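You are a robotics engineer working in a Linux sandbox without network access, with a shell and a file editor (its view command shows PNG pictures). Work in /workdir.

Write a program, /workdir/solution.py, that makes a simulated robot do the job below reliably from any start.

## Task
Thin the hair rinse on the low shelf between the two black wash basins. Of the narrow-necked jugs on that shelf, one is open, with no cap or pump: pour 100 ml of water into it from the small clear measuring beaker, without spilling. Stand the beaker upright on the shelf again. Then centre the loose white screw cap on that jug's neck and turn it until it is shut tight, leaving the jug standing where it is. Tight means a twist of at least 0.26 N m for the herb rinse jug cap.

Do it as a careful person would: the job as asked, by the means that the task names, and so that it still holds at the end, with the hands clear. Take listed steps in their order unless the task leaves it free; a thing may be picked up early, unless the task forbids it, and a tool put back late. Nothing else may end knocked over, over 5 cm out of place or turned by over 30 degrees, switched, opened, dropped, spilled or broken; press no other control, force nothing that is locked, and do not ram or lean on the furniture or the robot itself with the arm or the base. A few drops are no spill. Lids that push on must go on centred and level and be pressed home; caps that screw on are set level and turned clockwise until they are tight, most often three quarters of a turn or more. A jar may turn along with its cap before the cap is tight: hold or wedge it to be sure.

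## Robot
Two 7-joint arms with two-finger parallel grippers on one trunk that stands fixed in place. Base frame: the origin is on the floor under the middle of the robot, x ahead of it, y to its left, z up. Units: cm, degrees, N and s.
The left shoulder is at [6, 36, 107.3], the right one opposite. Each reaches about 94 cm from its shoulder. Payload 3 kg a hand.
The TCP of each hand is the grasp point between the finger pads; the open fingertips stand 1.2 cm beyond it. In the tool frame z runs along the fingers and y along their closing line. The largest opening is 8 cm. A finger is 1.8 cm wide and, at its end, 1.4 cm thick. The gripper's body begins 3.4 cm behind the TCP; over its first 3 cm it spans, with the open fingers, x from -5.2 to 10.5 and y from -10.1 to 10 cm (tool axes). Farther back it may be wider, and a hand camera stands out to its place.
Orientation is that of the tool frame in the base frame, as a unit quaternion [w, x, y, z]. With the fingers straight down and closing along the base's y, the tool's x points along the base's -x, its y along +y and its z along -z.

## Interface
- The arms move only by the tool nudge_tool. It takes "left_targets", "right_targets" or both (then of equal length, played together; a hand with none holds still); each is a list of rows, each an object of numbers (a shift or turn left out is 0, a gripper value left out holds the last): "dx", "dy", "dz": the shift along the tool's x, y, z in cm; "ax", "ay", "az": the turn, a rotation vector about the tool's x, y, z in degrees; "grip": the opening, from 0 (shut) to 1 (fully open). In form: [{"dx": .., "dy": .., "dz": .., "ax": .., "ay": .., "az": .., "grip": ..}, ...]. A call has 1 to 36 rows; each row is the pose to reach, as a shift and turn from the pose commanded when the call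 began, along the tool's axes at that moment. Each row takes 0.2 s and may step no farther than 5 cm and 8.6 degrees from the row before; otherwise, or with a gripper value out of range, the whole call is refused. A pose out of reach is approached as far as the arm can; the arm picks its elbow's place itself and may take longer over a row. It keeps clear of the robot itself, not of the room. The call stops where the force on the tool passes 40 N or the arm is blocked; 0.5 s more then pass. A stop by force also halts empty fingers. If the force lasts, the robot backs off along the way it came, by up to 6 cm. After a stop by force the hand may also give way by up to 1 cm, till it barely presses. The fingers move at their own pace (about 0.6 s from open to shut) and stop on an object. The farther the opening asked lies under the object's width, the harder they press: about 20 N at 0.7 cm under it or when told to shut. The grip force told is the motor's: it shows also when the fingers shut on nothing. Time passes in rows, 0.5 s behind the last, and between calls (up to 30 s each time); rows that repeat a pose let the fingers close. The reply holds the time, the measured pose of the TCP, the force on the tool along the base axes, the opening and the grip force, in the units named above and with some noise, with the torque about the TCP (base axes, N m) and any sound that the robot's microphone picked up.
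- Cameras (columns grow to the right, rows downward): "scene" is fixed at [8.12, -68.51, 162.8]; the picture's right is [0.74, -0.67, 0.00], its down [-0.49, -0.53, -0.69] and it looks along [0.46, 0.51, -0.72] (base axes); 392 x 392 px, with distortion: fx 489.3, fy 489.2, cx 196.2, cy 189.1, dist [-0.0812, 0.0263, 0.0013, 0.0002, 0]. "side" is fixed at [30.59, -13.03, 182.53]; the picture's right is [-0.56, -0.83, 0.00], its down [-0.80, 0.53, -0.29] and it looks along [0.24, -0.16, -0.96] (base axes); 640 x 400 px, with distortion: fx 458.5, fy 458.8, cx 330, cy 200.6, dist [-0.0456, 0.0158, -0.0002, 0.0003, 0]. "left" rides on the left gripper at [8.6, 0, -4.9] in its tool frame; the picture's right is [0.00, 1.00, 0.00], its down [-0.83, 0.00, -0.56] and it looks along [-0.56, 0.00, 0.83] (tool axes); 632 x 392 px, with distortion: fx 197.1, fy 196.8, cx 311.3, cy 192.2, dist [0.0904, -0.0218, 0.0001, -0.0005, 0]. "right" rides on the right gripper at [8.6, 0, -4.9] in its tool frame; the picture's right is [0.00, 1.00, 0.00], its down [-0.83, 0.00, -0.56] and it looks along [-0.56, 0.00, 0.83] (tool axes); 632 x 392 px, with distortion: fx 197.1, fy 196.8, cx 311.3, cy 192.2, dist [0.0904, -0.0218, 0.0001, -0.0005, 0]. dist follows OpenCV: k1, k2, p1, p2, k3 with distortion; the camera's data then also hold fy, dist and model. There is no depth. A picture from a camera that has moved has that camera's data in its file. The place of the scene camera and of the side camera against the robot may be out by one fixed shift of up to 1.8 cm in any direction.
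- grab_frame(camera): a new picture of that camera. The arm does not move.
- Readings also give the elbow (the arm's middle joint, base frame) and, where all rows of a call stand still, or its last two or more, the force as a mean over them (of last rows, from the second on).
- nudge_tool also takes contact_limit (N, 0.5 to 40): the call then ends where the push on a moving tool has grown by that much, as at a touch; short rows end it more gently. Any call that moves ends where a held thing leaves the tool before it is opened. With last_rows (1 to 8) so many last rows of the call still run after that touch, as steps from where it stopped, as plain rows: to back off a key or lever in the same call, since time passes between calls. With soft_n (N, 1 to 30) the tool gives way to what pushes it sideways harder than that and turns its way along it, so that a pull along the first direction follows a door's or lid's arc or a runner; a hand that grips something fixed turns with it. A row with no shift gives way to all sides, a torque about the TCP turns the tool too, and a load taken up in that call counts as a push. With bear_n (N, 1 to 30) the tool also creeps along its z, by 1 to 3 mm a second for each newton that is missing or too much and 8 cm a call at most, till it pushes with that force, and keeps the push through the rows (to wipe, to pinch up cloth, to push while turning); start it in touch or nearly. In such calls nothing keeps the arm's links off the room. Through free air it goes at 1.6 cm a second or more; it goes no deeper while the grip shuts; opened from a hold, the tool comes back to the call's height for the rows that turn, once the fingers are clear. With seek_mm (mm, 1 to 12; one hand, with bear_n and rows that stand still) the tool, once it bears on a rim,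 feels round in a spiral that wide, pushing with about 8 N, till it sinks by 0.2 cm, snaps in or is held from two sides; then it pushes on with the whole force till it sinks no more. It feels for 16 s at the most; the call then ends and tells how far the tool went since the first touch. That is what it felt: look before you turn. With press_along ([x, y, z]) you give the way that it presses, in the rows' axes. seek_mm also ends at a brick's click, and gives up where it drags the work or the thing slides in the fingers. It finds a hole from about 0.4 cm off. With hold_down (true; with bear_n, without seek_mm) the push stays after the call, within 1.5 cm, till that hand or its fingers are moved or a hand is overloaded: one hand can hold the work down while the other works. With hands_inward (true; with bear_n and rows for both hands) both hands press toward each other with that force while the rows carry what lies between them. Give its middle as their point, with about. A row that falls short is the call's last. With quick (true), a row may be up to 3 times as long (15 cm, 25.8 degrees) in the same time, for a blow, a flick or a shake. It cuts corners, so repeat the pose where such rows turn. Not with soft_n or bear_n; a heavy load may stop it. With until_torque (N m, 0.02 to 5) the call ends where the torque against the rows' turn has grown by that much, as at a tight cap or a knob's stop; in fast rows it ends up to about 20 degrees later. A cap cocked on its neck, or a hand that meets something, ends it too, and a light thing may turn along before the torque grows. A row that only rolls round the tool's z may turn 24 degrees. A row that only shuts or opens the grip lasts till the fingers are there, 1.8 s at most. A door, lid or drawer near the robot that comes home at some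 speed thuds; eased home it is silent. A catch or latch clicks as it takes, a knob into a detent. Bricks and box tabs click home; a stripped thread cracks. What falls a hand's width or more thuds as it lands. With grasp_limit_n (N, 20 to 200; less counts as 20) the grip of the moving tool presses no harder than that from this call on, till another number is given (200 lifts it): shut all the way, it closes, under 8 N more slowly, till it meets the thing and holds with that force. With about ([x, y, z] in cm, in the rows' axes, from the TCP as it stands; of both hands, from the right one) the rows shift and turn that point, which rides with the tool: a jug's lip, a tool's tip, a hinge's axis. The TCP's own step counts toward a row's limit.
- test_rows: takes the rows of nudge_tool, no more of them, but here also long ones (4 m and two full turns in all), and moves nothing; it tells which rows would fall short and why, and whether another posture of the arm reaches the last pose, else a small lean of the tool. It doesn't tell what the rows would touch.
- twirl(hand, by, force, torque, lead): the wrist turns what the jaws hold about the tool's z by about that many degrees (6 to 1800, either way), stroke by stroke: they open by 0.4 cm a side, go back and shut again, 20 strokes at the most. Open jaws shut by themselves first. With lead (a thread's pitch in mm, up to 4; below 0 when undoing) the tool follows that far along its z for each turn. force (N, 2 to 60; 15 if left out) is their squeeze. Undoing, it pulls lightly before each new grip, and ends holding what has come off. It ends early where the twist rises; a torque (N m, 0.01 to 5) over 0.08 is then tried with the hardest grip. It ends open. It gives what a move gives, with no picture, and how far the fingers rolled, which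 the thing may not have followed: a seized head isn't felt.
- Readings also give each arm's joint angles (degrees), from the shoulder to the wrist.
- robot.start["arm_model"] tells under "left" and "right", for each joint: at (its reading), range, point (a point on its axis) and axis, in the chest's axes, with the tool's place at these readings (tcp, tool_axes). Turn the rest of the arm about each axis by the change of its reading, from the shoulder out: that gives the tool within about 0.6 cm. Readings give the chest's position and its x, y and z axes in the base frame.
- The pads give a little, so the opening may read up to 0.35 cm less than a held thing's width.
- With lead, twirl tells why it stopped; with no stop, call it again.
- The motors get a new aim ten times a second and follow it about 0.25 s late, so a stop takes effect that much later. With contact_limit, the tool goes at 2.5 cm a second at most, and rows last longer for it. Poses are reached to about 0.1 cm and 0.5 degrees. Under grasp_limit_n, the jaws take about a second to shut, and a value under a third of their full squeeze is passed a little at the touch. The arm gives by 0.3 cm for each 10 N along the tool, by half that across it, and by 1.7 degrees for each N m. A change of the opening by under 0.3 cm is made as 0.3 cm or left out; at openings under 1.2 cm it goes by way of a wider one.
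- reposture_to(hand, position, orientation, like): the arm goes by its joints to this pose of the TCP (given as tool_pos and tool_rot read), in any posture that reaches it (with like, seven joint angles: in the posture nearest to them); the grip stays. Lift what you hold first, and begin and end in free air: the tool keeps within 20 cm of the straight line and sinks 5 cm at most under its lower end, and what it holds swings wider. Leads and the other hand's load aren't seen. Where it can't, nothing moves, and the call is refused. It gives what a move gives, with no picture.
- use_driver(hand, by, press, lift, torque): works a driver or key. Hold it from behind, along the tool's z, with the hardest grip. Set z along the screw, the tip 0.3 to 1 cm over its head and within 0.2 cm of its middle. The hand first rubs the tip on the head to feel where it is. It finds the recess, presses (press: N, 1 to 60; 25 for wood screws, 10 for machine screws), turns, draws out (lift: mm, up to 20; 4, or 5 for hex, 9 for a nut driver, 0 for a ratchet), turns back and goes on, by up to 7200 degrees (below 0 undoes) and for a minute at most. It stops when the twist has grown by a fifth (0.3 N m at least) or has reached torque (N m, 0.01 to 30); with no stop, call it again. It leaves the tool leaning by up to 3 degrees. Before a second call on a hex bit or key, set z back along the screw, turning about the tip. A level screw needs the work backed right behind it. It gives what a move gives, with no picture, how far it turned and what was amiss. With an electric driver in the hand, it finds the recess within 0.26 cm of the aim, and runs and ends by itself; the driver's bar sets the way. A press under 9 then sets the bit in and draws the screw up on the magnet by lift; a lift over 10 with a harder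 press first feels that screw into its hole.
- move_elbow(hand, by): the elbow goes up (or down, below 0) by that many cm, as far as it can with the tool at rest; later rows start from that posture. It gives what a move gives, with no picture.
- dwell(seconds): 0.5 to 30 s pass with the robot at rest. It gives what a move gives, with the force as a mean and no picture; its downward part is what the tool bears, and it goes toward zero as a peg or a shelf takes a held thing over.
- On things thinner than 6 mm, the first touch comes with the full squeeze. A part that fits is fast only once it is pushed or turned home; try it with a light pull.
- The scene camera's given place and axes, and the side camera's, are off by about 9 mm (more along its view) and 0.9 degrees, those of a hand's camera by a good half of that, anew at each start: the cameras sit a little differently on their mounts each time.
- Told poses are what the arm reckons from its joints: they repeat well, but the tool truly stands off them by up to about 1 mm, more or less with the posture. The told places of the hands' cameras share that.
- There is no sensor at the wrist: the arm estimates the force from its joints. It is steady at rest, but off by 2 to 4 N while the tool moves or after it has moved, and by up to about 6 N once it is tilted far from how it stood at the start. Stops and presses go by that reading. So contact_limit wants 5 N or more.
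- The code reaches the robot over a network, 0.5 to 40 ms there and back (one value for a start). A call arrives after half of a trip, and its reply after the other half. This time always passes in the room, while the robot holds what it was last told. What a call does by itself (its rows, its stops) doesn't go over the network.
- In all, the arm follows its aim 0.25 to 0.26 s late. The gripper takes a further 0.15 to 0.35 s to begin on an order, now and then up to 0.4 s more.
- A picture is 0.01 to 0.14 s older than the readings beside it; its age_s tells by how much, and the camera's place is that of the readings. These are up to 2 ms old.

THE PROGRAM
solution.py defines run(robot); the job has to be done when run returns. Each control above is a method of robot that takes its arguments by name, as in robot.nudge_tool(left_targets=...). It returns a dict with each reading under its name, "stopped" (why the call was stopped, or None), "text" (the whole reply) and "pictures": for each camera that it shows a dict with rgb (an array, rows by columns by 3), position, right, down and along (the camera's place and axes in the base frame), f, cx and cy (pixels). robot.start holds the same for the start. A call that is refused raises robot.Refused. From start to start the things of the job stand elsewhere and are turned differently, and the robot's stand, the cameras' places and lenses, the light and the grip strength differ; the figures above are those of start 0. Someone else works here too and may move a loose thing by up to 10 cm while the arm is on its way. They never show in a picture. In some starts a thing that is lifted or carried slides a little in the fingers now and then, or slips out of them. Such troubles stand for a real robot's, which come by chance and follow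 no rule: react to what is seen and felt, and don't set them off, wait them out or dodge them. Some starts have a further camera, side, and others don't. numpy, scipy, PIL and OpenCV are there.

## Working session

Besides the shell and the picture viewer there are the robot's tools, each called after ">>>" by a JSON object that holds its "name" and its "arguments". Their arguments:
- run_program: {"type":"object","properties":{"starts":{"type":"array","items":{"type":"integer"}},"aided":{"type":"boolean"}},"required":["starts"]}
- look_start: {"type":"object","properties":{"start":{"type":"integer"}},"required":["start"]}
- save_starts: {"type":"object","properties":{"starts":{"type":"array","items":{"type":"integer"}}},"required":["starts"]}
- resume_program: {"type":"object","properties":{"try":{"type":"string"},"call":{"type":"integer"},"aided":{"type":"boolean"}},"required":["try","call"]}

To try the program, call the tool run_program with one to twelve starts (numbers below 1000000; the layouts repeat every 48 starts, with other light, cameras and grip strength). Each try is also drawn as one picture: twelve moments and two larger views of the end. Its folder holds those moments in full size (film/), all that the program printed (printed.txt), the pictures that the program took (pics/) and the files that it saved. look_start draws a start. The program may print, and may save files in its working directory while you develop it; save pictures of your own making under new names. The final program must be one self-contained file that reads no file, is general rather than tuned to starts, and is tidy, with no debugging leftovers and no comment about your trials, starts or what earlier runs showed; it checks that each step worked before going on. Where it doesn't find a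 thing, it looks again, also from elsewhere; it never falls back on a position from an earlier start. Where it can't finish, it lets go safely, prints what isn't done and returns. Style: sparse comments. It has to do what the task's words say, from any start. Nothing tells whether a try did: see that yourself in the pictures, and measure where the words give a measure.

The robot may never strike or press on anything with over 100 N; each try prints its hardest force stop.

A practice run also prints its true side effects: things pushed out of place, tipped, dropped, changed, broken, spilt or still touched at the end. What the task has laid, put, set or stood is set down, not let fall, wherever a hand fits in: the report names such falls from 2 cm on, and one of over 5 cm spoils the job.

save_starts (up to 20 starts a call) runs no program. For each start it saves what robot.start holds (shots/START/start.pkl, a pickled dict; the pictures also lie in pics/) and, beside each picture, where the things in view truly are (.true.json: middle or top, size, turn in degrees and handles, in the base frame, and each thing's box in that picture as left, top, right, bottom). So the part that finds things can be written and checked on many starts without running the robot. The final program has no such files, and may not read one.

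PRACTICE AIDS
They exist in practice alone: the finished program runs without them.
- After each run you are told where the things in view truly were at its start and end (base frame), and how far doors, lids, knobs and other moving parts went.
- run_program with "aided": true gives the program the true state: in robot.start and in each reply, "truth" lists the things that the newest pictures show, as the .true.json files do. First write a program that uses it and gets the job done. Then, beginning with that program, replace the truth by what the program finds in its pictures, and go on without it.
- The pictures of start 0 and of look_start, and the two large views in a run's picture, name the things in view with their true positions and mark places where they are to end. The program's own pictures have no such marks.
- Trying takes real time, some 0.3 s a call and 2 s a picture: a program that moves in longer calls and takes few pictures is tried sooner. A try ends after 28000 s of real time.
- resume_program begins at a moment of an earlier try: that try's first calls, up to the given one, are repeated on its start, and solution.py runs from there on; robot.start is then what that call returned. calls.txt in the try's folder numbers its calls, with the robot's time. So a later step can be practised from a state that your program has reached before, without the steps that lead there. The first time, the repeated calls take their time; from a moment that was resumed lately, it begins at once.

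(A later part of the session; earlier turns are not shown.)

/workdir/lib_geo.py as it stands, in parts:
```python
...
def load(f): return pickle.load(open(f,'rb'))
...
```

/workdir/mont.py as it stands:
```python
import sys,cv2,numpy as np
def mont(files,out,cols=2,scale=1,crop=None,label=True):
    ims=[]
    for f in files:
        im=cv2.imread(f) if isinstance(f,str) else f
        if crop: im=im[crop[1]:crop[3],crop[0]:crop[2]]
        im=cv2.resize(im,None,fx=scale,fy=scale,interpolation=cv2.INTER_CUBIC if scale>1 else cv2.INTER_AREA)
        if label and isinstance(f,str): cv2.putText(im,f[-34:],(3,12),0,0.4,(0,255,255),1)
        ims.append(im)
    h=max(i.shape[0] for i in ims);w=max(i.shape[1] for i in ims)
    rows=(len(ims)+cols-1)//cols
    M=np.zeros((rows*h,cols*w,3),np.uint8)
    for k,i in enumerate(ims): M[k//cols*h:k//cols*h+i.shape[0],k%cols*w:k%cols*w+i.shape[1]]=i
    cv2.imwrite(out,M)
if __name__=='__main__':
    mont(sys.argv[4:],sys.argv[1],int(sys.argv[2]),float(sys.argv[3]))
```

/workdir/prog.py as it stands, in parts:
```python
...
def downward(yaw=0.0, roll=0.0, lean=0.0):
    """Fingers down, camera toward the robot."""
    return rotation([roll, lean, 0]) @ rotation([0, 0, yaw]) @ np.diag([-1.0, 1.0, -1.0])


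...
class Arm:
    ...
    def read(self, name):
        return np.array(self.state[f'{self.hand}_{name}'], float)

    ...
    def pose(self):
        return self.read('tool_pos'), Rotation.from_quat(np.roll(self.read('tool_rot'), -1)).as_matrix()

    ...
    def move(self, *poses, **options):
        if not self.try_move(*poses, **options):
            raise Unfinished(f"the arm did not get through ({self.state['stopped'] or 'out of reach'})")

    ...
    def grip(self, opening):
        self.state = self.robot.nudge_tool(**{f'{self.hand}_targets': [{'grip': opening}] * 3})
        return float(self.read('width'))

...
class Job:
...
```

```bash
cd /workdir; grep -v "MOVE move" runs/013_start4/printed.txt | cut -c1-330 | head -70
```

```text
  MOVE run [0.1  0.11] ["left joints allow a turn about the tool's z of: [290.0, -180.0]"]
  MOVE survey [0.08 0.11] ["right joints allow a turn about the tool's z of: [110.0, -210.0]"]
  MOVE survey [0.11 0.45] ["right joints allow a turn about the tool's z of: [150.0, -170.0]"]
  MOVE survey [0.08 0.41] ["right joints allow a turn about the tool's z of: [200.0, -160.0]"]
  MOVE survey [0.05 0.23] ["right joints allow a turn about the tool's z of: [120.0, -210.0]"]
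  MOVE survey [0.07 0.52] ["right joints allow a turn about the tool's z of: [110.0, -210.0]"]
  MOVE survey [0.02 0.4 ] ["right joints allow a turn about the tool's z of: [100.0, -220.0]"]
  MOVE survey [0.05 0.2 ] ["right joints allow a turn about the tool's z of: [30.0, -330.0]"]
  MOVE survey [0.06 0.51] ["right joints allow a turn about the tool's z of: [70.0, -260.0]"]
  MOVE survey [0.1 0.2] ["right joints allow a turn about the tool's z of: [110.0, -250.0]"]
  [8 survey t=32.5 w=8.0 q=[-6, 16, 11, 110, -4, 55, 7]] B[55.7,-13.7,70.5]/2/0 J[72.4,-31.5,78.9]/-94/0 C[58.0,-29.0,66.4]/-90/0
neck [ 72.45 -31.39  92.17  -3.83] 0.8348495
beaker [ 55.62 -13.7   75.32] 0.7781234 0.37351307
cap [ 57.91 -29.    67.17] 0.87024665
  [9 take_beaker t=45.0 w=8.0 q=[51, -10, -28, 150, -96, 45, -49]] B[55.7,-13.7,70.5]/2/0 J[72.4,-31.5,78.9]/-94/0 C[58.0,-29.0,66.4]/-90/0
beaker [ 55.64 -13.67  75.32] 0.5051546 0.5520143
plan (0, 3.0, 0.35) -10 1.4
TEST {'stopped': None, 'text': 'every row is in reach', 'every row is in reach': '', 'truth': [{'name': 'measuring beaker', 'centre': [55.7, -13.7, 70.5], 'size': [6.8, 6.5, 10.0], 'yaw': 2.0, 'tilt': 0, 'foot_top_z': [65.5, 75.5]}, {'name': 'herb rinse jug', 'centre': [72.4, -31.5, 78.9], 'size': [11.0, 10.9, 26.8], 'yaw': -94.
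  [10 take_beaker t=48.6 w=8.0 q=[62, 34, -16, 140, -120, 67, -1]] B[55.7,-13.7,70.5]/2/0 J[72.4,-31.5,78.9]/-94/0 C[58.0,-29.0,66.4]/-90/0
beaker [ 55.75 -13.74  75.32] 0.8224466 0.92998695
  [11 take_beaker t=52.1 w=8.0 q=[60, 56, -16, 125, -119, 78, 6]] B[55.7,-13.7,70.5]/2/0 J[72.4,-31.5,78.9]/-94/0 C[58.0,-29.0,66.4]/-90/0
level [ 55.8  -13.75  75.32] 0.8596493 5.83 0.6533425 135.1
  [12 lift_beaker t=55.4 w=6.4 q=[60, 56, -16, 125, -119, 78, 6]] B[55.7,-13.8,70.5]/2/0 J[72.4,-31.5,78.9]/-94/0 C[58.0,-29.0,66.4]/-90/0
  MOVE lift_beaker [0.07 0.25] ["right joints allow a turn about the tool's z of: [120.0, -220.0]"]
  [13 lift_beaker t=58.0 w=6.4 q=[61, 52, -17, 127, -120, 78, 5]] B[55.6,-13.8,72.5]/2/0 J[72.4,-31.5,78.9]/-94/0 C[58.0,-29.0,66.4]/-90/0
track [ 0.13  0.05 -0.08 -0.78  0.8 ] 0.8003669 0.52256083
  [14 pour t=65.6 w=6.36 q=[47, 11, -30, 133, -95, 45, -43]] B[62.1,-27.7,94.3]/-29/26 J[72.4,-31.5,78.9]/-94/0 C[58.0,-29.0,66.4]/-90/0
track [ 0.02 -0.04 -0.23  1.84 -2.03] 0.5014435 0.14066489
neck [ 72.5  -31.45  92.17  -4.38] 0.68879795
  [15 pour t=69.1 w=6.36 q=[39, 19, -30, 122, -66, 28, -70]] B[67.7,-27.3,93.8]/-27/44 J[72.4,-31.5,78.9]/-94/0 C[58.0,-29.0,66.4]/-90/0
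track [-0.01  0.03 -0.01 -0.52  0.9 ] 0.35879195 0.31604642
neck [ 72.48 -31.42  92.17  -6.6 ] 0.8451787
  MOVE add_water [0.06 0.27] ["right joints allow a turn about the tool's z of: [280.0, -90.0]"]
  [16 pour t=90.1 w=6.32 q=[16, 19, -8, 114, -11, 40, -122]] B[67.9,-27.4,95.0]/-7/75 J[72.4,-31.5,78.9]/-94/0 C[58.0,-29.0,66.4]/-90/0
  MOVE add_water [0.1  0.38] ["right joints allow a turn about the tool's z of: [280.0, -140.0]"]
  [17 stand_beaker t=97.0 w=6.32 q=[59, 16, -31, 142, -111, 59, -19]] B[57.6,-23.8,90.2]/-21/11 J[72.4,-31.5,78.9]/-94/0 C[58.0,-29.0,66.4]/-90/0
track [-0.01  0.03 -0.01  0.79  1.78] 0.6107771 0.5339101
cap plan (1.5, 0, 0)
place (np.float64(2.749707233216686), (np.float64(57.450386649958105), np.float64(-13.389988553005427), np.float64(75.32494388506657)), 0)
  [18 stand_beaker t=102.9 w=6.28 q=[61, 53, -20, 128, -132, 76, 11]] B[57.3,-13.3,72.4]/7/0 J[72.4,-31.5,78.9]/-94/0 C[58.0,-29.0,66.4]/-90/0
track [-0.   -0.08 -0.08 -0.73  0.44] 0.65643764 0.2572082
  MOVE stand_beaker [0.37 0.19] ["right joints allow a turn about the tool's z of: [130.0, -240.0]", "stopped in row 8 (right hand): the force on the tool changed by as much as was asked; the commanded pose now lies on the row's line, as far along as t"]
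down by [0.07335601 0.0103346  0.10996165]
  [19 stand_beaker t=108.6 w=7.96 q=[60, 57, -20, 125, -132, 78, 12]] B[57.6,-12.6,70.5]/11/0 J[72.4,-31.5,78.9]/-94/0 C[58.0,-29.0,66.4]/-90/0
  [20 stand_beaker t=112.0 w=7.96 q=[63, 35, -22, 141, -137, 65, 6]] B[57.4,-12.5,70.5]/17/0 J[72.4,-31.5,78.9]/-94/0 C[58.0,-29.0,66.4]/-90/0
beaker [ 57.42 -12.54  75.32] 0.5952098 0.49462798
level [ 57.42 -12.54  75.32] 0.49462798 2.31 0.48836538 46.1
poured 88.9 of 135.1, tilt 76.4, lag 5.01
  [21 take_beaker t=115.7 w=7.96 q=[54, -10, -31, 150, -95, 45, -50]] B[57.4,-12.5,70.5]/17/0 J[72.4,-31.5,78.9]/-94/0 C[58.0,-29.0,66.4]/-90/0
beaker [ 57.38 -12.5   75.32] 0.48694304 0.519234
plan (0, 3.0, 0.35) 10 1.2
TEST {'stopped': None, 'text': 'every row is in reach', 'every row is in reach': '', 'truth': [{'name': 'measuring beaker', 'centre': [57.4, -12.5, 70.5], 'size': [6.8, 6.5, 10.0], 'yaw': 17.0, 'tilt': 0, 'foot_top_z': [65.5, 75.5]}, {'name': 'herb rinse jug', 'centre': [72.4, -31.5, 78.9], 'size': [11.0, 10.9, 26.8], 'yaw': -94
  [22 take_beaker t=119.3 w=7.96 q=[62, 35, -23, 144, -149, 69, 9]] B[57.4,-12.5,70.5]/17/0 J[72.4,-31.5,78.9]/-94/0 C[58.0,-29.0,66.4]/-90/0
beaker [ 57.42 -12.52  75.32] 0.845339 0.9329495
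  [23 take_beaker t=122.8 w=7.96 q=[58, 56, -19, 128, -144, 83, 14]] B[57.4,-12.5,70.5]/17/0 J[72.4,-31.5,78.9]/-94/0 C[58.0,-29.0,66.4]/-90/0
level [ 57.49 -12.52  75.32] 0.76063293 2.01 0.59490734 39.3
  [24 lift_beaker t=125.5 w=6.28 q=[58, 56, -19, 128, -144, 83, 14]] B[57.4,-12.5,70.5]/17/0 J[72.4,-31.5,78.9]/-94/0 C[58.0,-29.0,66.4]/-90/0
  MOVE lift_beaker [0.06 0.11] ["right joints allow a turn about the tool's z of: [120.0, -260.0]"]
  [25 lift_beaker t=128.2 w=6.28 q=[59, 53, -20, 130, -145, 82, 14]] B[57.4,-12.5,72.4]/17/0 J[72.4,-31.5,78.9]/-94/0 C[58.0,-29.0,66.4]/-90/0
track [ 0.12 -0.04 -0.11 -0.32 -0.25] 0.7835614 0.46504757
  [26 pour t=135.9 w=6.28 q=[49, 11, -32, 133, -95, 44, -42]] B[62.1,-27.8,94.3]/-32/27 J[72.4,-31.5,78.9]/-94/0 C[58.0,-29.0,66.4]/-90/0
track [-0.06  0.06  0.02  1.11  0.66] 0.6046342 0.5434874
neck [ 72.5  -31.45  92.17  -3.66] 0.5703888
  [27 pour t=139.1 w=6.28 q=[39, 19, -29, 122, -69, 29, -68]] B[67.7,-27.3,93.8]/-30/44 J[72.4,-31.5,78.9]/-94/0 C[58.0,-29.0,66.4]/-90/0
track [-0.05  0.07  0.02  0.08 -0.22] 0.4824244 0.3450135
neck [ 72.45 -31.45  92.17  -0.76] 0.61956966
  MOVE add_water [0.11 0.21] ["right joints allow a turn about the tool's z of: [280.0, -90.0]"]
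  [28 pour t=161.1 w=6.28 q=[15, 19, -7, 113, -9, 41, -125]] B[68.0,-27.6,95.3]/-8/78 J[72.4,-31.5,78.9]/-94/0 C[58.0,-29.0,66.4]/-90/0
  MOVE add_water [0.11 0.23] ["right joints allow a turn about the tool's z of: [280.0, -140.0]"]
  [29 stand_beaker t=168.4 w=6.12 q=[58, 16, -30, 142, -112, 60, -19]] B[57.6,-23.9,90.4]/-28/12 J[72.4,-31.5,78.9]/-94/0 C[58.0,-29.0,66.4]/-90/0
```

View /workdir/runs/013_start4/film.png

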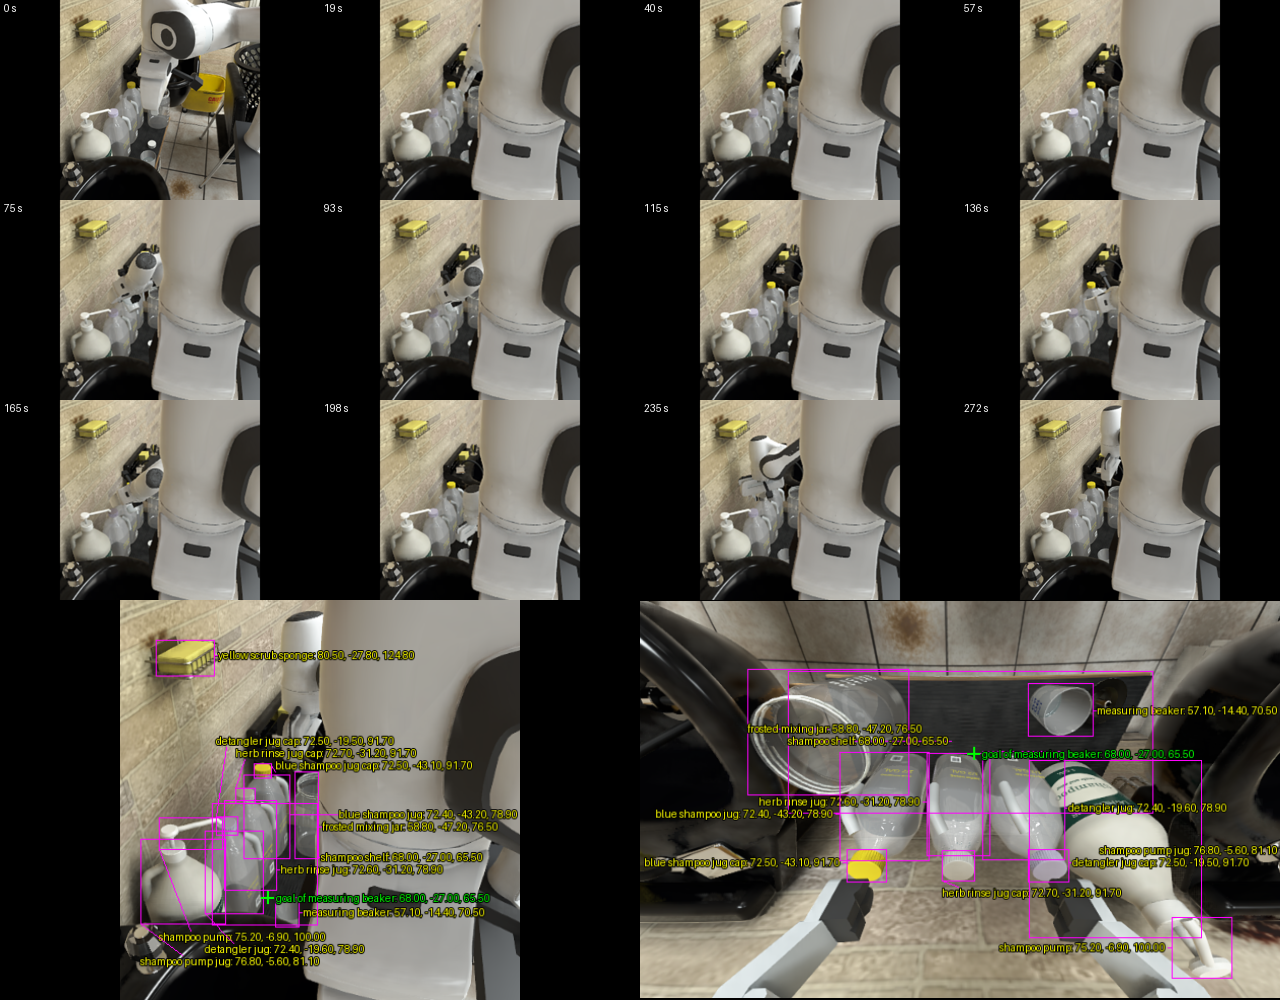

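```bash
cd /workdir; grep -v "MOVE move" runs/013_start4/printed.txt | cut -c1-200 | sed -n 71,95p; cat > vv.py <<'EOF'
import sys,glob,pickle,cv2
from mont import mont
d=glob.glob(f'runs/{sys.argv[1]}*')[0] if '/' not in sys.argv[1] else sys.argv[1]
crop=eval(sys.argv[2]); sc=float(sys.argv[3]); cols=int(sys.argv[4]); ims=[]
for n in sys.argv[5:]:
    f=glob.glob(f'{d}/v{int(n):02d}_*.pkl')[0]; im=pickle.load(open(f,'rb'))['rgb'][...,::-1]
    if crop: im=im[crop[1]:crop[3],crop[0]:crop[2]]
    im=cv2.resize(im,None,fx=sc,fy=sc,interpolation=cv2.INTER_CUBIC); cv2.putText(im,f.split('/')[-1][:-4],(3,12),0,.45,(0,255,255),1); ims.append(im)
mont(ims,'v/a.png',cols)
EOF
python vv.py 013 "(160,130,470,392)" 1.5 4 12 13 14 15 16 18 19 20
```

```text
track [0.   0.07 0.03 0.34 0.65] 0.6746169 0.54472715
cap plan (1.5, 0, 0)
place (np.float64(2.774390061753347), (np.float64(57.450386649958105), np.float64(-13.389988553005427), np.float64(75.32494388506657)), 0)
  [30 stand_beaker t=174.3 w=6.12 q=[62, 54, -21, 128, -132, 77, 11]] B[57.5,-13.3,72.4]/2/0 J[72.4,-31.5,78.9]/-94/0 C[58.0,-29.0,66.4]/-90/0
track [0.02 0.03 0.05 0.17 0.39] 0.79115105 0.6591105
  MOVE stand_beaker [0.31 0.18] ["right joints allow a turn about the tool's z of: [130.0, -240.0]", "stopped in row 10 (right hand): the force on the tool changed by as much as was asked; the command
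down by [ 0.01420102 -0.03259081  0.05932364]
  [31 stand_beaker t=180.7 w=8.0 q=[62, 57, -20, 125, -131, 78, 12]] B[57.4,-14.3,70.5]/2/0 J[72.4,-31.5,78.9]/-94/0 C[58.0,-29.0,66.4]/-90/0
  [32 stand_beaker t=184.1 w=8.0 q=[64, 36, -22, 141, -136, 66, 6]] B[57.1,-14.4,70.5]/-6/0 J[72.4,-31.5,78.9]/-94/0 C[58.0,-29.0,66.4]/-90/0
beaker [ 57.17 -14.4   75.32] 0.5843549 0.48382846
level [ 57.17 -14.4   75.32] 0.48382846 1.81 0.4686748 34.7
poured 100.3 of 135.1, tilt 78.9, lag 4.93
  [33 take_cap t=193.1 w=8.0 q=[7, 11, -3, 116, 0, 54, 4]] B[57.1,-14.4,70.5]/-6/0 J[72.4,-31.5,78.9]/-94/0 C[58.0,-29.0,66.4]/-90/0
cap [ 58.   -29.02  67.17] 0.9564565
cap plan (1.2100000000000002, -30, -0.7)
  [34 take_cap t=199.0 w=8.0 q=[9, 37, -1, 129, 4, 15, 34]] B[57.1,-14.4,70.5]/-6/0 J[72.4,-31.5,78.9]/-94/0 C[58.0,-29.0,66.4]/-90/0
cap [ 58.05 -28.98  67.17] 0.8156717
  [35 take_cap t=203.8 w=4.13 q=[8, 45, -1, 124, 4, 11, 34]] B[57.1,-14.4,70.5]/-6/0 J[72.4,-31.5,78.9]/-94/0 C[57.7,-29.6,66.4]/-90/0
  MOVE take_cap [0.05 0.26] ["right joints allow a turn about the tool's z of: [130.0, -290.0]"]
  [36 take_cap t=206.4 w=4.13 q=[9, 42, -1, 126, 4, 12, 34]] B[57.1,-14.4,70.5]/-6/0 J[72.4,-31.5,78.9]/-94/0 C[57.7,-29.6,68.5]/-89/0
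  MOVE take_cap [0.18 0.34] ["right joints allow a turn about the tool's z of: [80.0, -240.0]"]
  [37 seat_cap t=214.3 w=4.1 q=[9, 18, -11, 104, 4, 58, 86]] B[57.1,-14.4,70.5]/-6/0 J[72.4,-31.5,78.9]/-94/0 C[69.4,-37.5,100.6]/-147/1
neck [ 72.47 -31.41  92.17  -5.43] 0.6235739
  [38 seat_cap t=222.2 w=4.1 q=[-3, 28, 8, 98, -5, 54, -43]] B[57.1,-14.4,70.5]/-6/0 J[72.4,-31.5,78.9]/-94/0 C[72.5,-31.3,93.7]/-6/1
  MOVE seat_cap [0.66 0.23] ["right joints allow a turn about the tool's z of: [190.0, -190.0]", "stopped in row 13 (right hand): the force on the tool changed by as much as was asked; the commanded p
```

View /workdir/v/a.png

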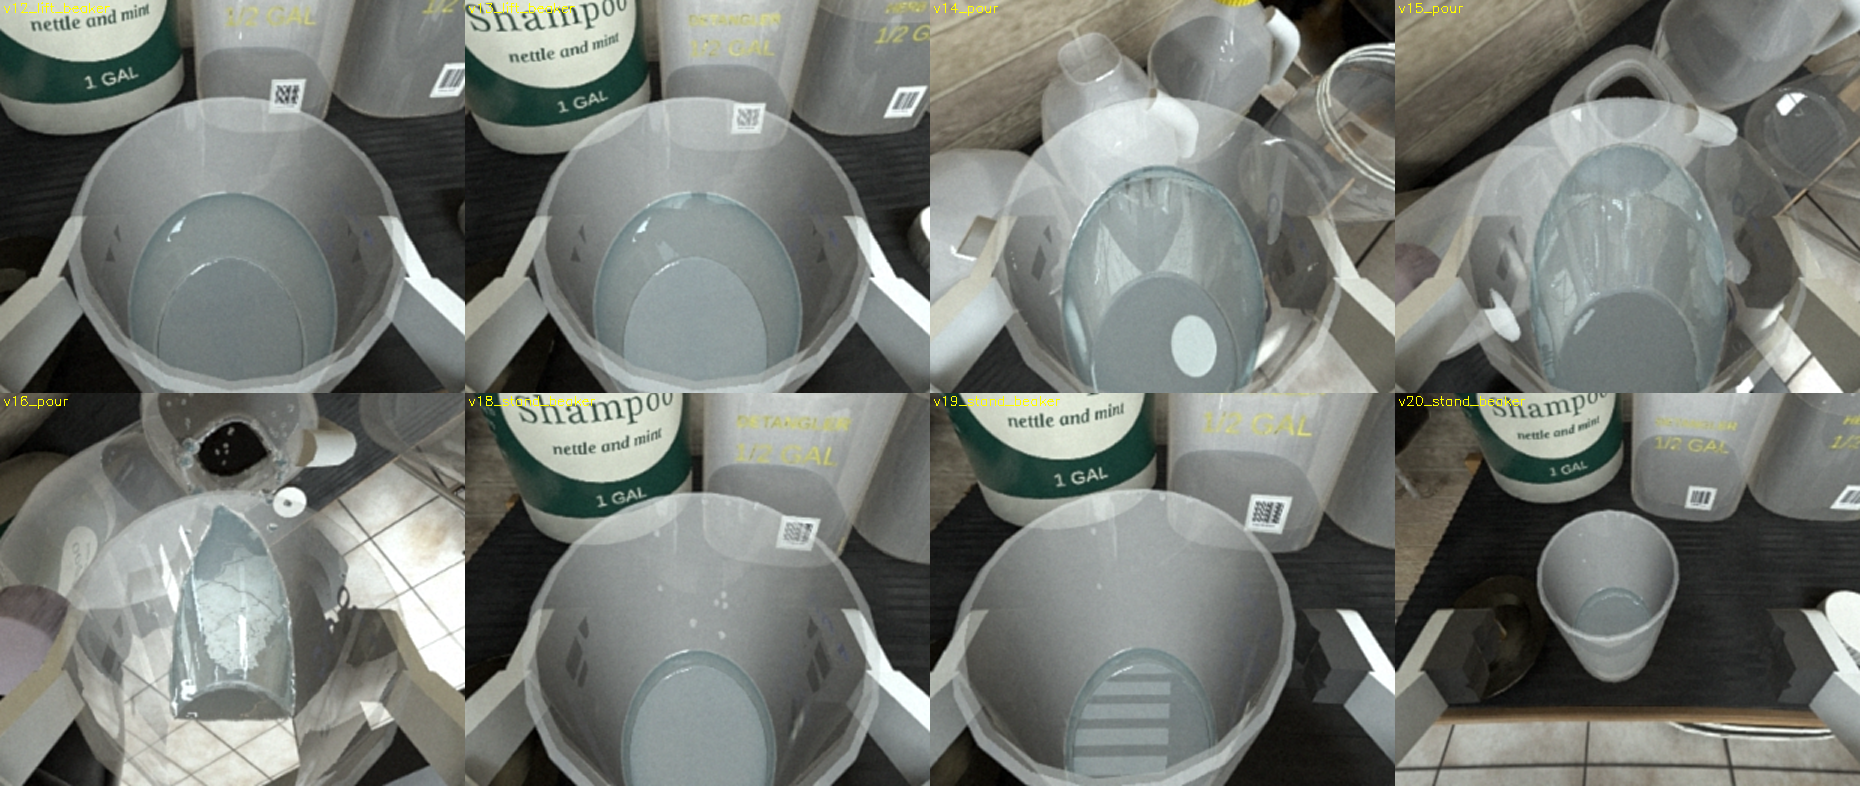

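```bash
cd /workdir; python vv.py 013 "(220,70,420,260)" 4.5 2 16 28
```

```text
(no output)
```

View /workdir/v/a.png

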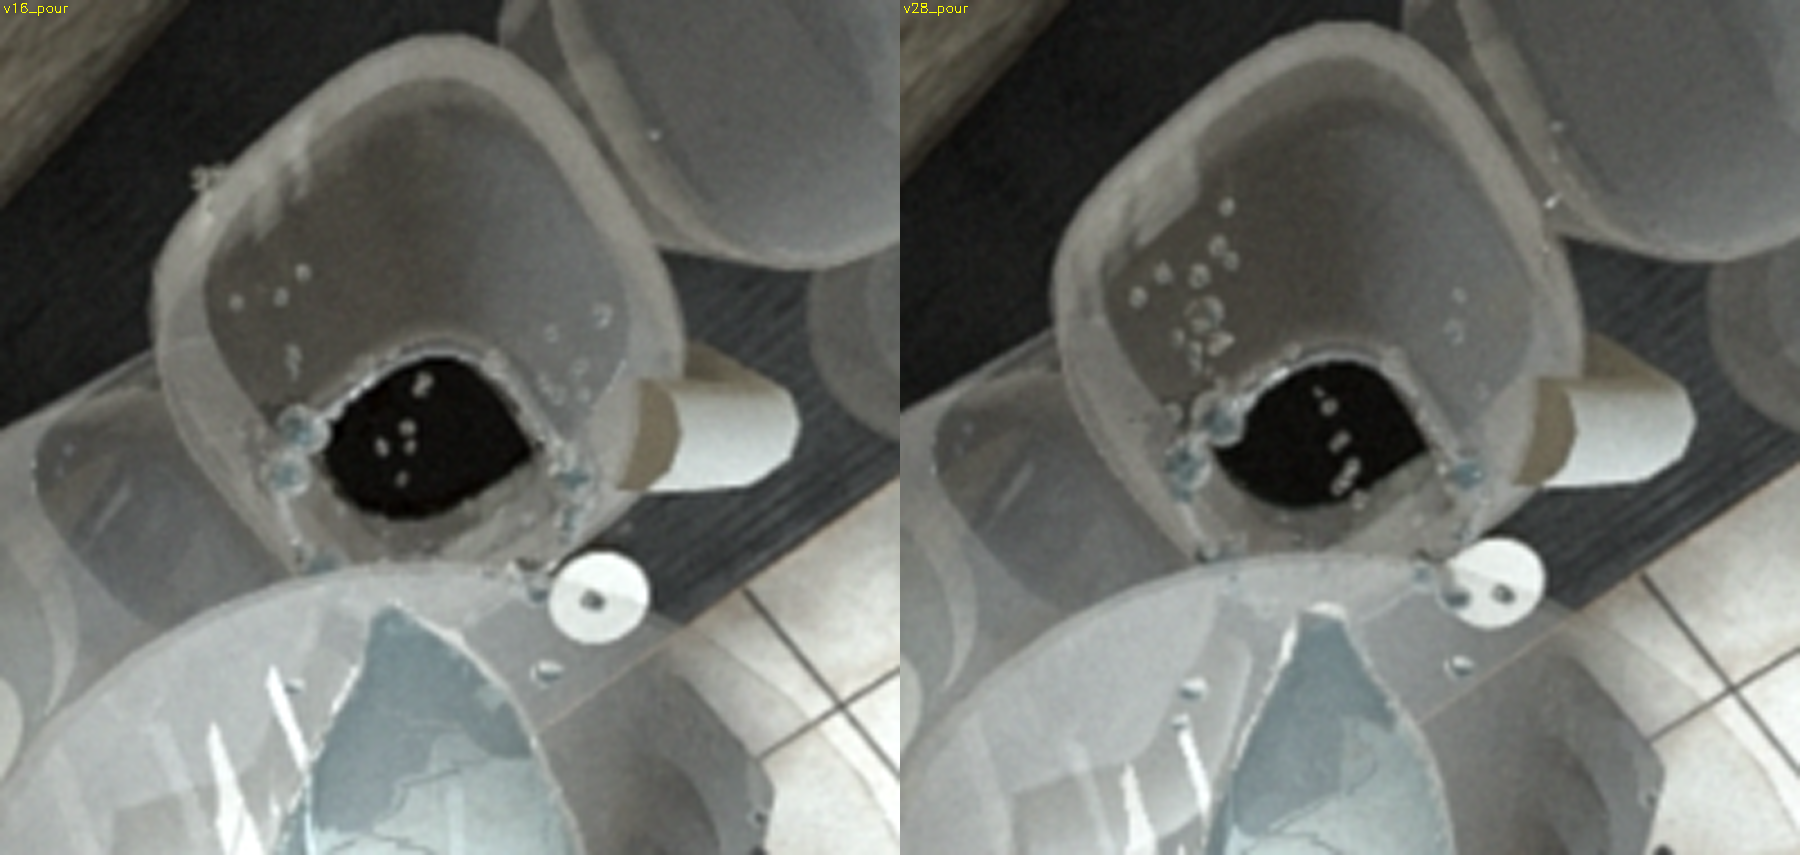

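```bash
cd /workdir; ls runs; for r in 009 010 011; do echo == $r; cut -c1-130 runs/${r}_start4/printed.txt | tail -32 | awk 'NR>8'; done
```

```text
004_start0
005_start0
006_start0
006_start12
006_start3
007_start0
008_start4
009_start4
010_start4
011_start4
012_start6
013_start4
== 009
    ['stopped in row 3 (right hand): the torque grew by the amount asked; the commanded pose is now the measured one']
== 010
free 92.27 yaw 24.0 Fz 1.1 Mz 0.07 sd 0.02 w 4.13 jug -96.0 cap [72.4, -31.5, 91.7] 16.0
free 92.27 yaw 16.1 Fz 0.1 Mz -0.11 sd 0.01 w 4.13 jug -101.0 cap [72.4, -31.4, 91.8] 8.0
free 92.27 yaw 7.9 Fz -0.4 Mz 0.02 sd 0.01 w 4.13 jug -106.0 cap [72.4, -31.3, 91.7] 0.0
free 92.27 yaw -0.1 Fz 0.2 Mz 0.06 sd 0.01 w 4.13 jug -114.0 cap [72.3, -31.4, 91.7] -8.0
free 92.28 yaw -8.0 Fz -0.1 Mz 0.20 sd 0.01 w 4.13 jug -121.0 cap [72.4, -31.4, 91.8] -16.0
grip 92.22 yaw 40.0 Fz 0.1 Mz 0.15 sd 0.01 w 4.1 jug -121.0 cap [72.4, -31.5, 91.7] -16.0
press 92.22 yaw 40.0 Fz 5.4 Mz 0.15 sd 0.00 w 4.1 jug -121.0 cap [72.4, -31.5, 91.7] -16.0
pressed 92.19 yaw 34.2 Fz 4.3 Mz 0.41 sd 0.04 w 4.1 jug -126.0 cap [72.5, -31.5, 91.7] -21.0
pressed 92.18 yaw 28.0 Fz 3.9 Mz 0.21 sd 0.02 w 4.1 jug -130.0 cap [72.4, -31.6, 91.7] -27.0
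pressed 92.18 yaw 22.3 Fz 3.8 Mz 0.21 sd 0.02 w 4.1 jug -133.0 cap [72.4, -31.5, 91.7] -33.0
grip 92.19 yaw 40.2 Fz 0.1 Mz 0.12 sd 0.01 w 4.1 jug -134.0 cap [72.4, -31.5, 91.7] -33.0
press 92.22 yaw 40.1 Fz 10.0 Mz 0.14 sd 0.03 w 4.1 jug -134.0 cap [72.4, -31.5, 91.7] -34.0
pressed 92.18 yaw 34.3 Fz 10.3 Mz 0.15 sd 0.09 w 4.1 jug -135.0 cap [72.4, -31.4, 91.7] -38.0
pressed 92.19 yaw 28.7 Fz 9.6 Mz 0.39 sd 0.04 w 4.1 jug -138.0 cap [72.6, -31.4, 91.7] -44.0
pressed 92.17 yaw 22.6 Fz 6.9 Mz 0.20 sd 0.03 w 4.1 jug -145.0 cap [72.5, -31.5, 91.7] -50.0
grip 91.71 yaw 39.5 Fz -1.0 Mz -0.05 sd 0.02 w 4.17 jug -144.0 cap [72.4, -31.3, 91.8] -50.0
press 91.65 yaw 39.3 Fz 14.4 Mz -0.10 sd 0.07 w 4.17 jug -144.0 cap [72.5, -31.5, 91.7] -50.0
pressed 91.69 yaw 33.7 Fz 13.7 Mz 0.12 sd 0.05 w 4.17 jug -150.0 cap [72.4, -31.1, 91.7] -55.0
pressed 91.67 yaw 27.4 Fz 11.0 Mz 0.06 sd 0.04 w 4.17 jug -155.0 cap [72.6, -31.1, 91.7] -61.0
pressed 91.65 yaw 22.0 Fz 11.8 Mz 0.39 sd 0.08 w 4.13 jug -159.0 cap [72.6, -31.3, 91.7] -65.0
== 011
 92.18 24.2 F [-6.8, -0.3, 29.7] Mz 0.06 jug -95.0 rel -249.0 [72.6, -31.4]
 92.18 21.2 F [-6.6, -0.9, 28.5] Mz 0.19 jug -95.0 rel -252.0 [72.7, -31.4]
 92.17 18.6 F [-6.4, 1.0, 26.7] Mz 0.31 jug -95.0 rel -254.0 [72.6, -31.3]
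 92.17 15.5 F [-6.1, 1.1, 28.6] Mz 0.14 jug -96.0 rel -256.0 [72.6, -31.3]
 92.15 12.6 F [-5.8, 1.4, 29.2] Mz 0.18 jug -97.0 rel -258.0 [72.6, -31.2]
 92.15 9.6 F [-4.0, 4.1, 28.5] Mz 0.39 jug -99.0 rel -259.0 [72.7, -31.1]
 92.11 6.9 F [-3.4, 6.1, 28.3] Mz 0.4 jug -100.0 rel -260.0 [72.7, -31.0]
 92.09 3.7 F [-2.5, 6.8, 29.0] Mz 0.34 jug -101.0 rel -262.0 [72.8, -31.0]
 92.09 1.0 F [-1.9, 5.3, 29.3] Mz 0.3 jug -101.0 rel -265.0 [72.8, -31.0]
 92.09 -2.1 F [-1.8, 6.0, 30.6] Mz 0.38 jug -101.0 rel -267.0 [72.8, -31.0]
 92.08 -5.3 F [0.4, 6.2, 27.8] Mz 0.38 jug -102.0 rel -270.0 [72.8, -31.0]
 92.13 -7.8 F [4.2, 3.7, 28.1] Mz 0.61 jug -104.0 rel -270.0 [73.0, -31.2]
 92.11 -10.4 F [4.0, 1.6, 30.0] Mz 0.84 jug -106.0 rel -270.0 [73.0, -31.3]
 92.11 -14.0 F [3.0, -1.6, 28.7] Mz 0.48 jug -109.0 rel -270.0 [72.9, -31.5]
 92.11 -16.2 F [0.9, -3.0, 29.2] Mz 1.08 jug -110.0 rel -271.0 [72.9, -31.5]
 92.11 -18.8 F [0.8, -1.6, 27.7] Mz 1.28 jug -113.0 rel -270.0 [72.8, -31.5]
 92.11 -21.8 F [-0.7, -1.4, 29.7] Mz 1.08 jug -116.0 rel -270.0 [72.8, -31.4]
 92.1 -25.1 F [-0.7, -0.2, 28.5] Mz 1.19 jug -119.0 rel -270.0 [72.8, -31.4]
 92.1 -28.9 F [-0.8, -0.9, 29.2] Mz 0.76 jug -122.0 rel -270.0 [72.8, -31.4]
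 92.1 -30.4 F [-0.5, 0.0, 28.6] Mz 1.44 jug -123.0 rel -271.0 [72.8, -31.4]
 92.1 -33.5 F [-0.4, -0.7, 30.0] Mz 1.24 jug -126.0 rel -271.0 [72.9, -31.4]
 92.1 -37.5 F [-0.5, -1.8, 29.6] Mz 0.83 jug -130.0 rel -270.0 [72.8, -31.4]
```

```bash
cd /workdir; grep -n "" runs/013_start4/calls.txt | sed -n '140,156p' | cut -c1-80; cat > ex7.py <<'EOF'

def run(robot):
    job = Job(robot); arm = job.arm; P = arm.pose[0]
    def st(tag):
        r = robot.grab_frame(camera='right'); T = {x['name']: x for x in r['truth']}
        j = T['herb rinse jug']; c = T['herb rinse jug cap']; p, R = arm.pose
        print(tag, 'z', p[2], 'yaw %.1f' % np.degrees(np.arctan2(-R[1, 0], -R[0, 0])), 'F', arm.read('ft_force'), 'Mz', arm.read('moment')[2], 'jug', j['yaw'], j['centre'][:2], 'rel', (rel0[0] - c['yaw'] + j['yaw']) % 360, c['centre'][:2], (arm.state['stopped'] or '')[:20], arm.read('grasp_force'), 't', arm.state['time_s'])
        return c['yaw'] - j['yaw']
    rel0 = [0]; rel0[0] = st('start')
    def turn(by, rate, **o):
        n = int(np.ceil(abs(by) / rate)); arm.state = robot.nudge_tool(right_targets=[{'az': float(a)} for a in np.linspace(0, by, n + 1)[1:]], **o)
    def regrip(yaw):
        if arm.read('ft_force')[2] > 10: arm.state = robot.nudge_tool(right_targets=[{'dz': -0.03 * float(arm.read('ft_force')[2])}] * 2)
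        arm.grip(0.7); p = np.r_[arm.pose[0][:2], P[2] - .25]
        arm.move((p, downward(yaw)), turn=8); arm.move((p, downward(yaw))); arm.grip(0.)
    turn(115, 8, bear_n=5); st('s1'); regrip(55); turn(115, 8, bear_n=5); st('s2')
    for press, rate, tq in ((30, 2, .95), (30, 5, .95), (24, 3, .95), (30, 10, .95), (30, 2, 1.2)):
        regrip(30); st('regrip')
        arm.state = robot.nudge_tool(right_targets=[{}] * 6, bear_n=press, hold_down=True); st('pressed')
        turn(64, rate, bear_n=press, until_torque=tq); st(f'TURN {press} {rate} {tq}')
        regrip(-40); st('free')
        r = robot.grab_frame(camera='right'); T = {x['name']: x for x in r['truth']}
        back = T['herb rinse jug']['yaw'] + 94
        turn(back - 1, 3); st('back')
        T = {x['name']: x for x in robot.grab_frame(camera='right')['truth']}
        turn(230 - (rel0[0] - T['herb rinse jug cap']['yaw'] + T['herb rinse jug']['yaw']) % 360, 3, bear_n=25); st('undo')
EOF
cat prog.py ex7.py > solution.py
```

```text
140:140 214.3 s dwell
141:141 214.3 s grab_frame
142:142 219.7 s nudge_tool
143:143 220.5 s nudge_tool
144:144 221.2 s nudge_tool
145:145 222.2 s dwell
146:146 222.2 s grab_frame
147:147 225.3 s nudge_tool
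148:148 226.4 s dwell
149:149 226.4 s grab_frame
150:150 231.9 s nudge_tool
151:151 232.9 s dwell
152:152 232.9 s grab_frame
153:153 233.9 s nudge_tool
154:154 235.4 s nudge_tool
155:155 238.9 s nudge_tool
156:156 239.7 s nudge_tool
```

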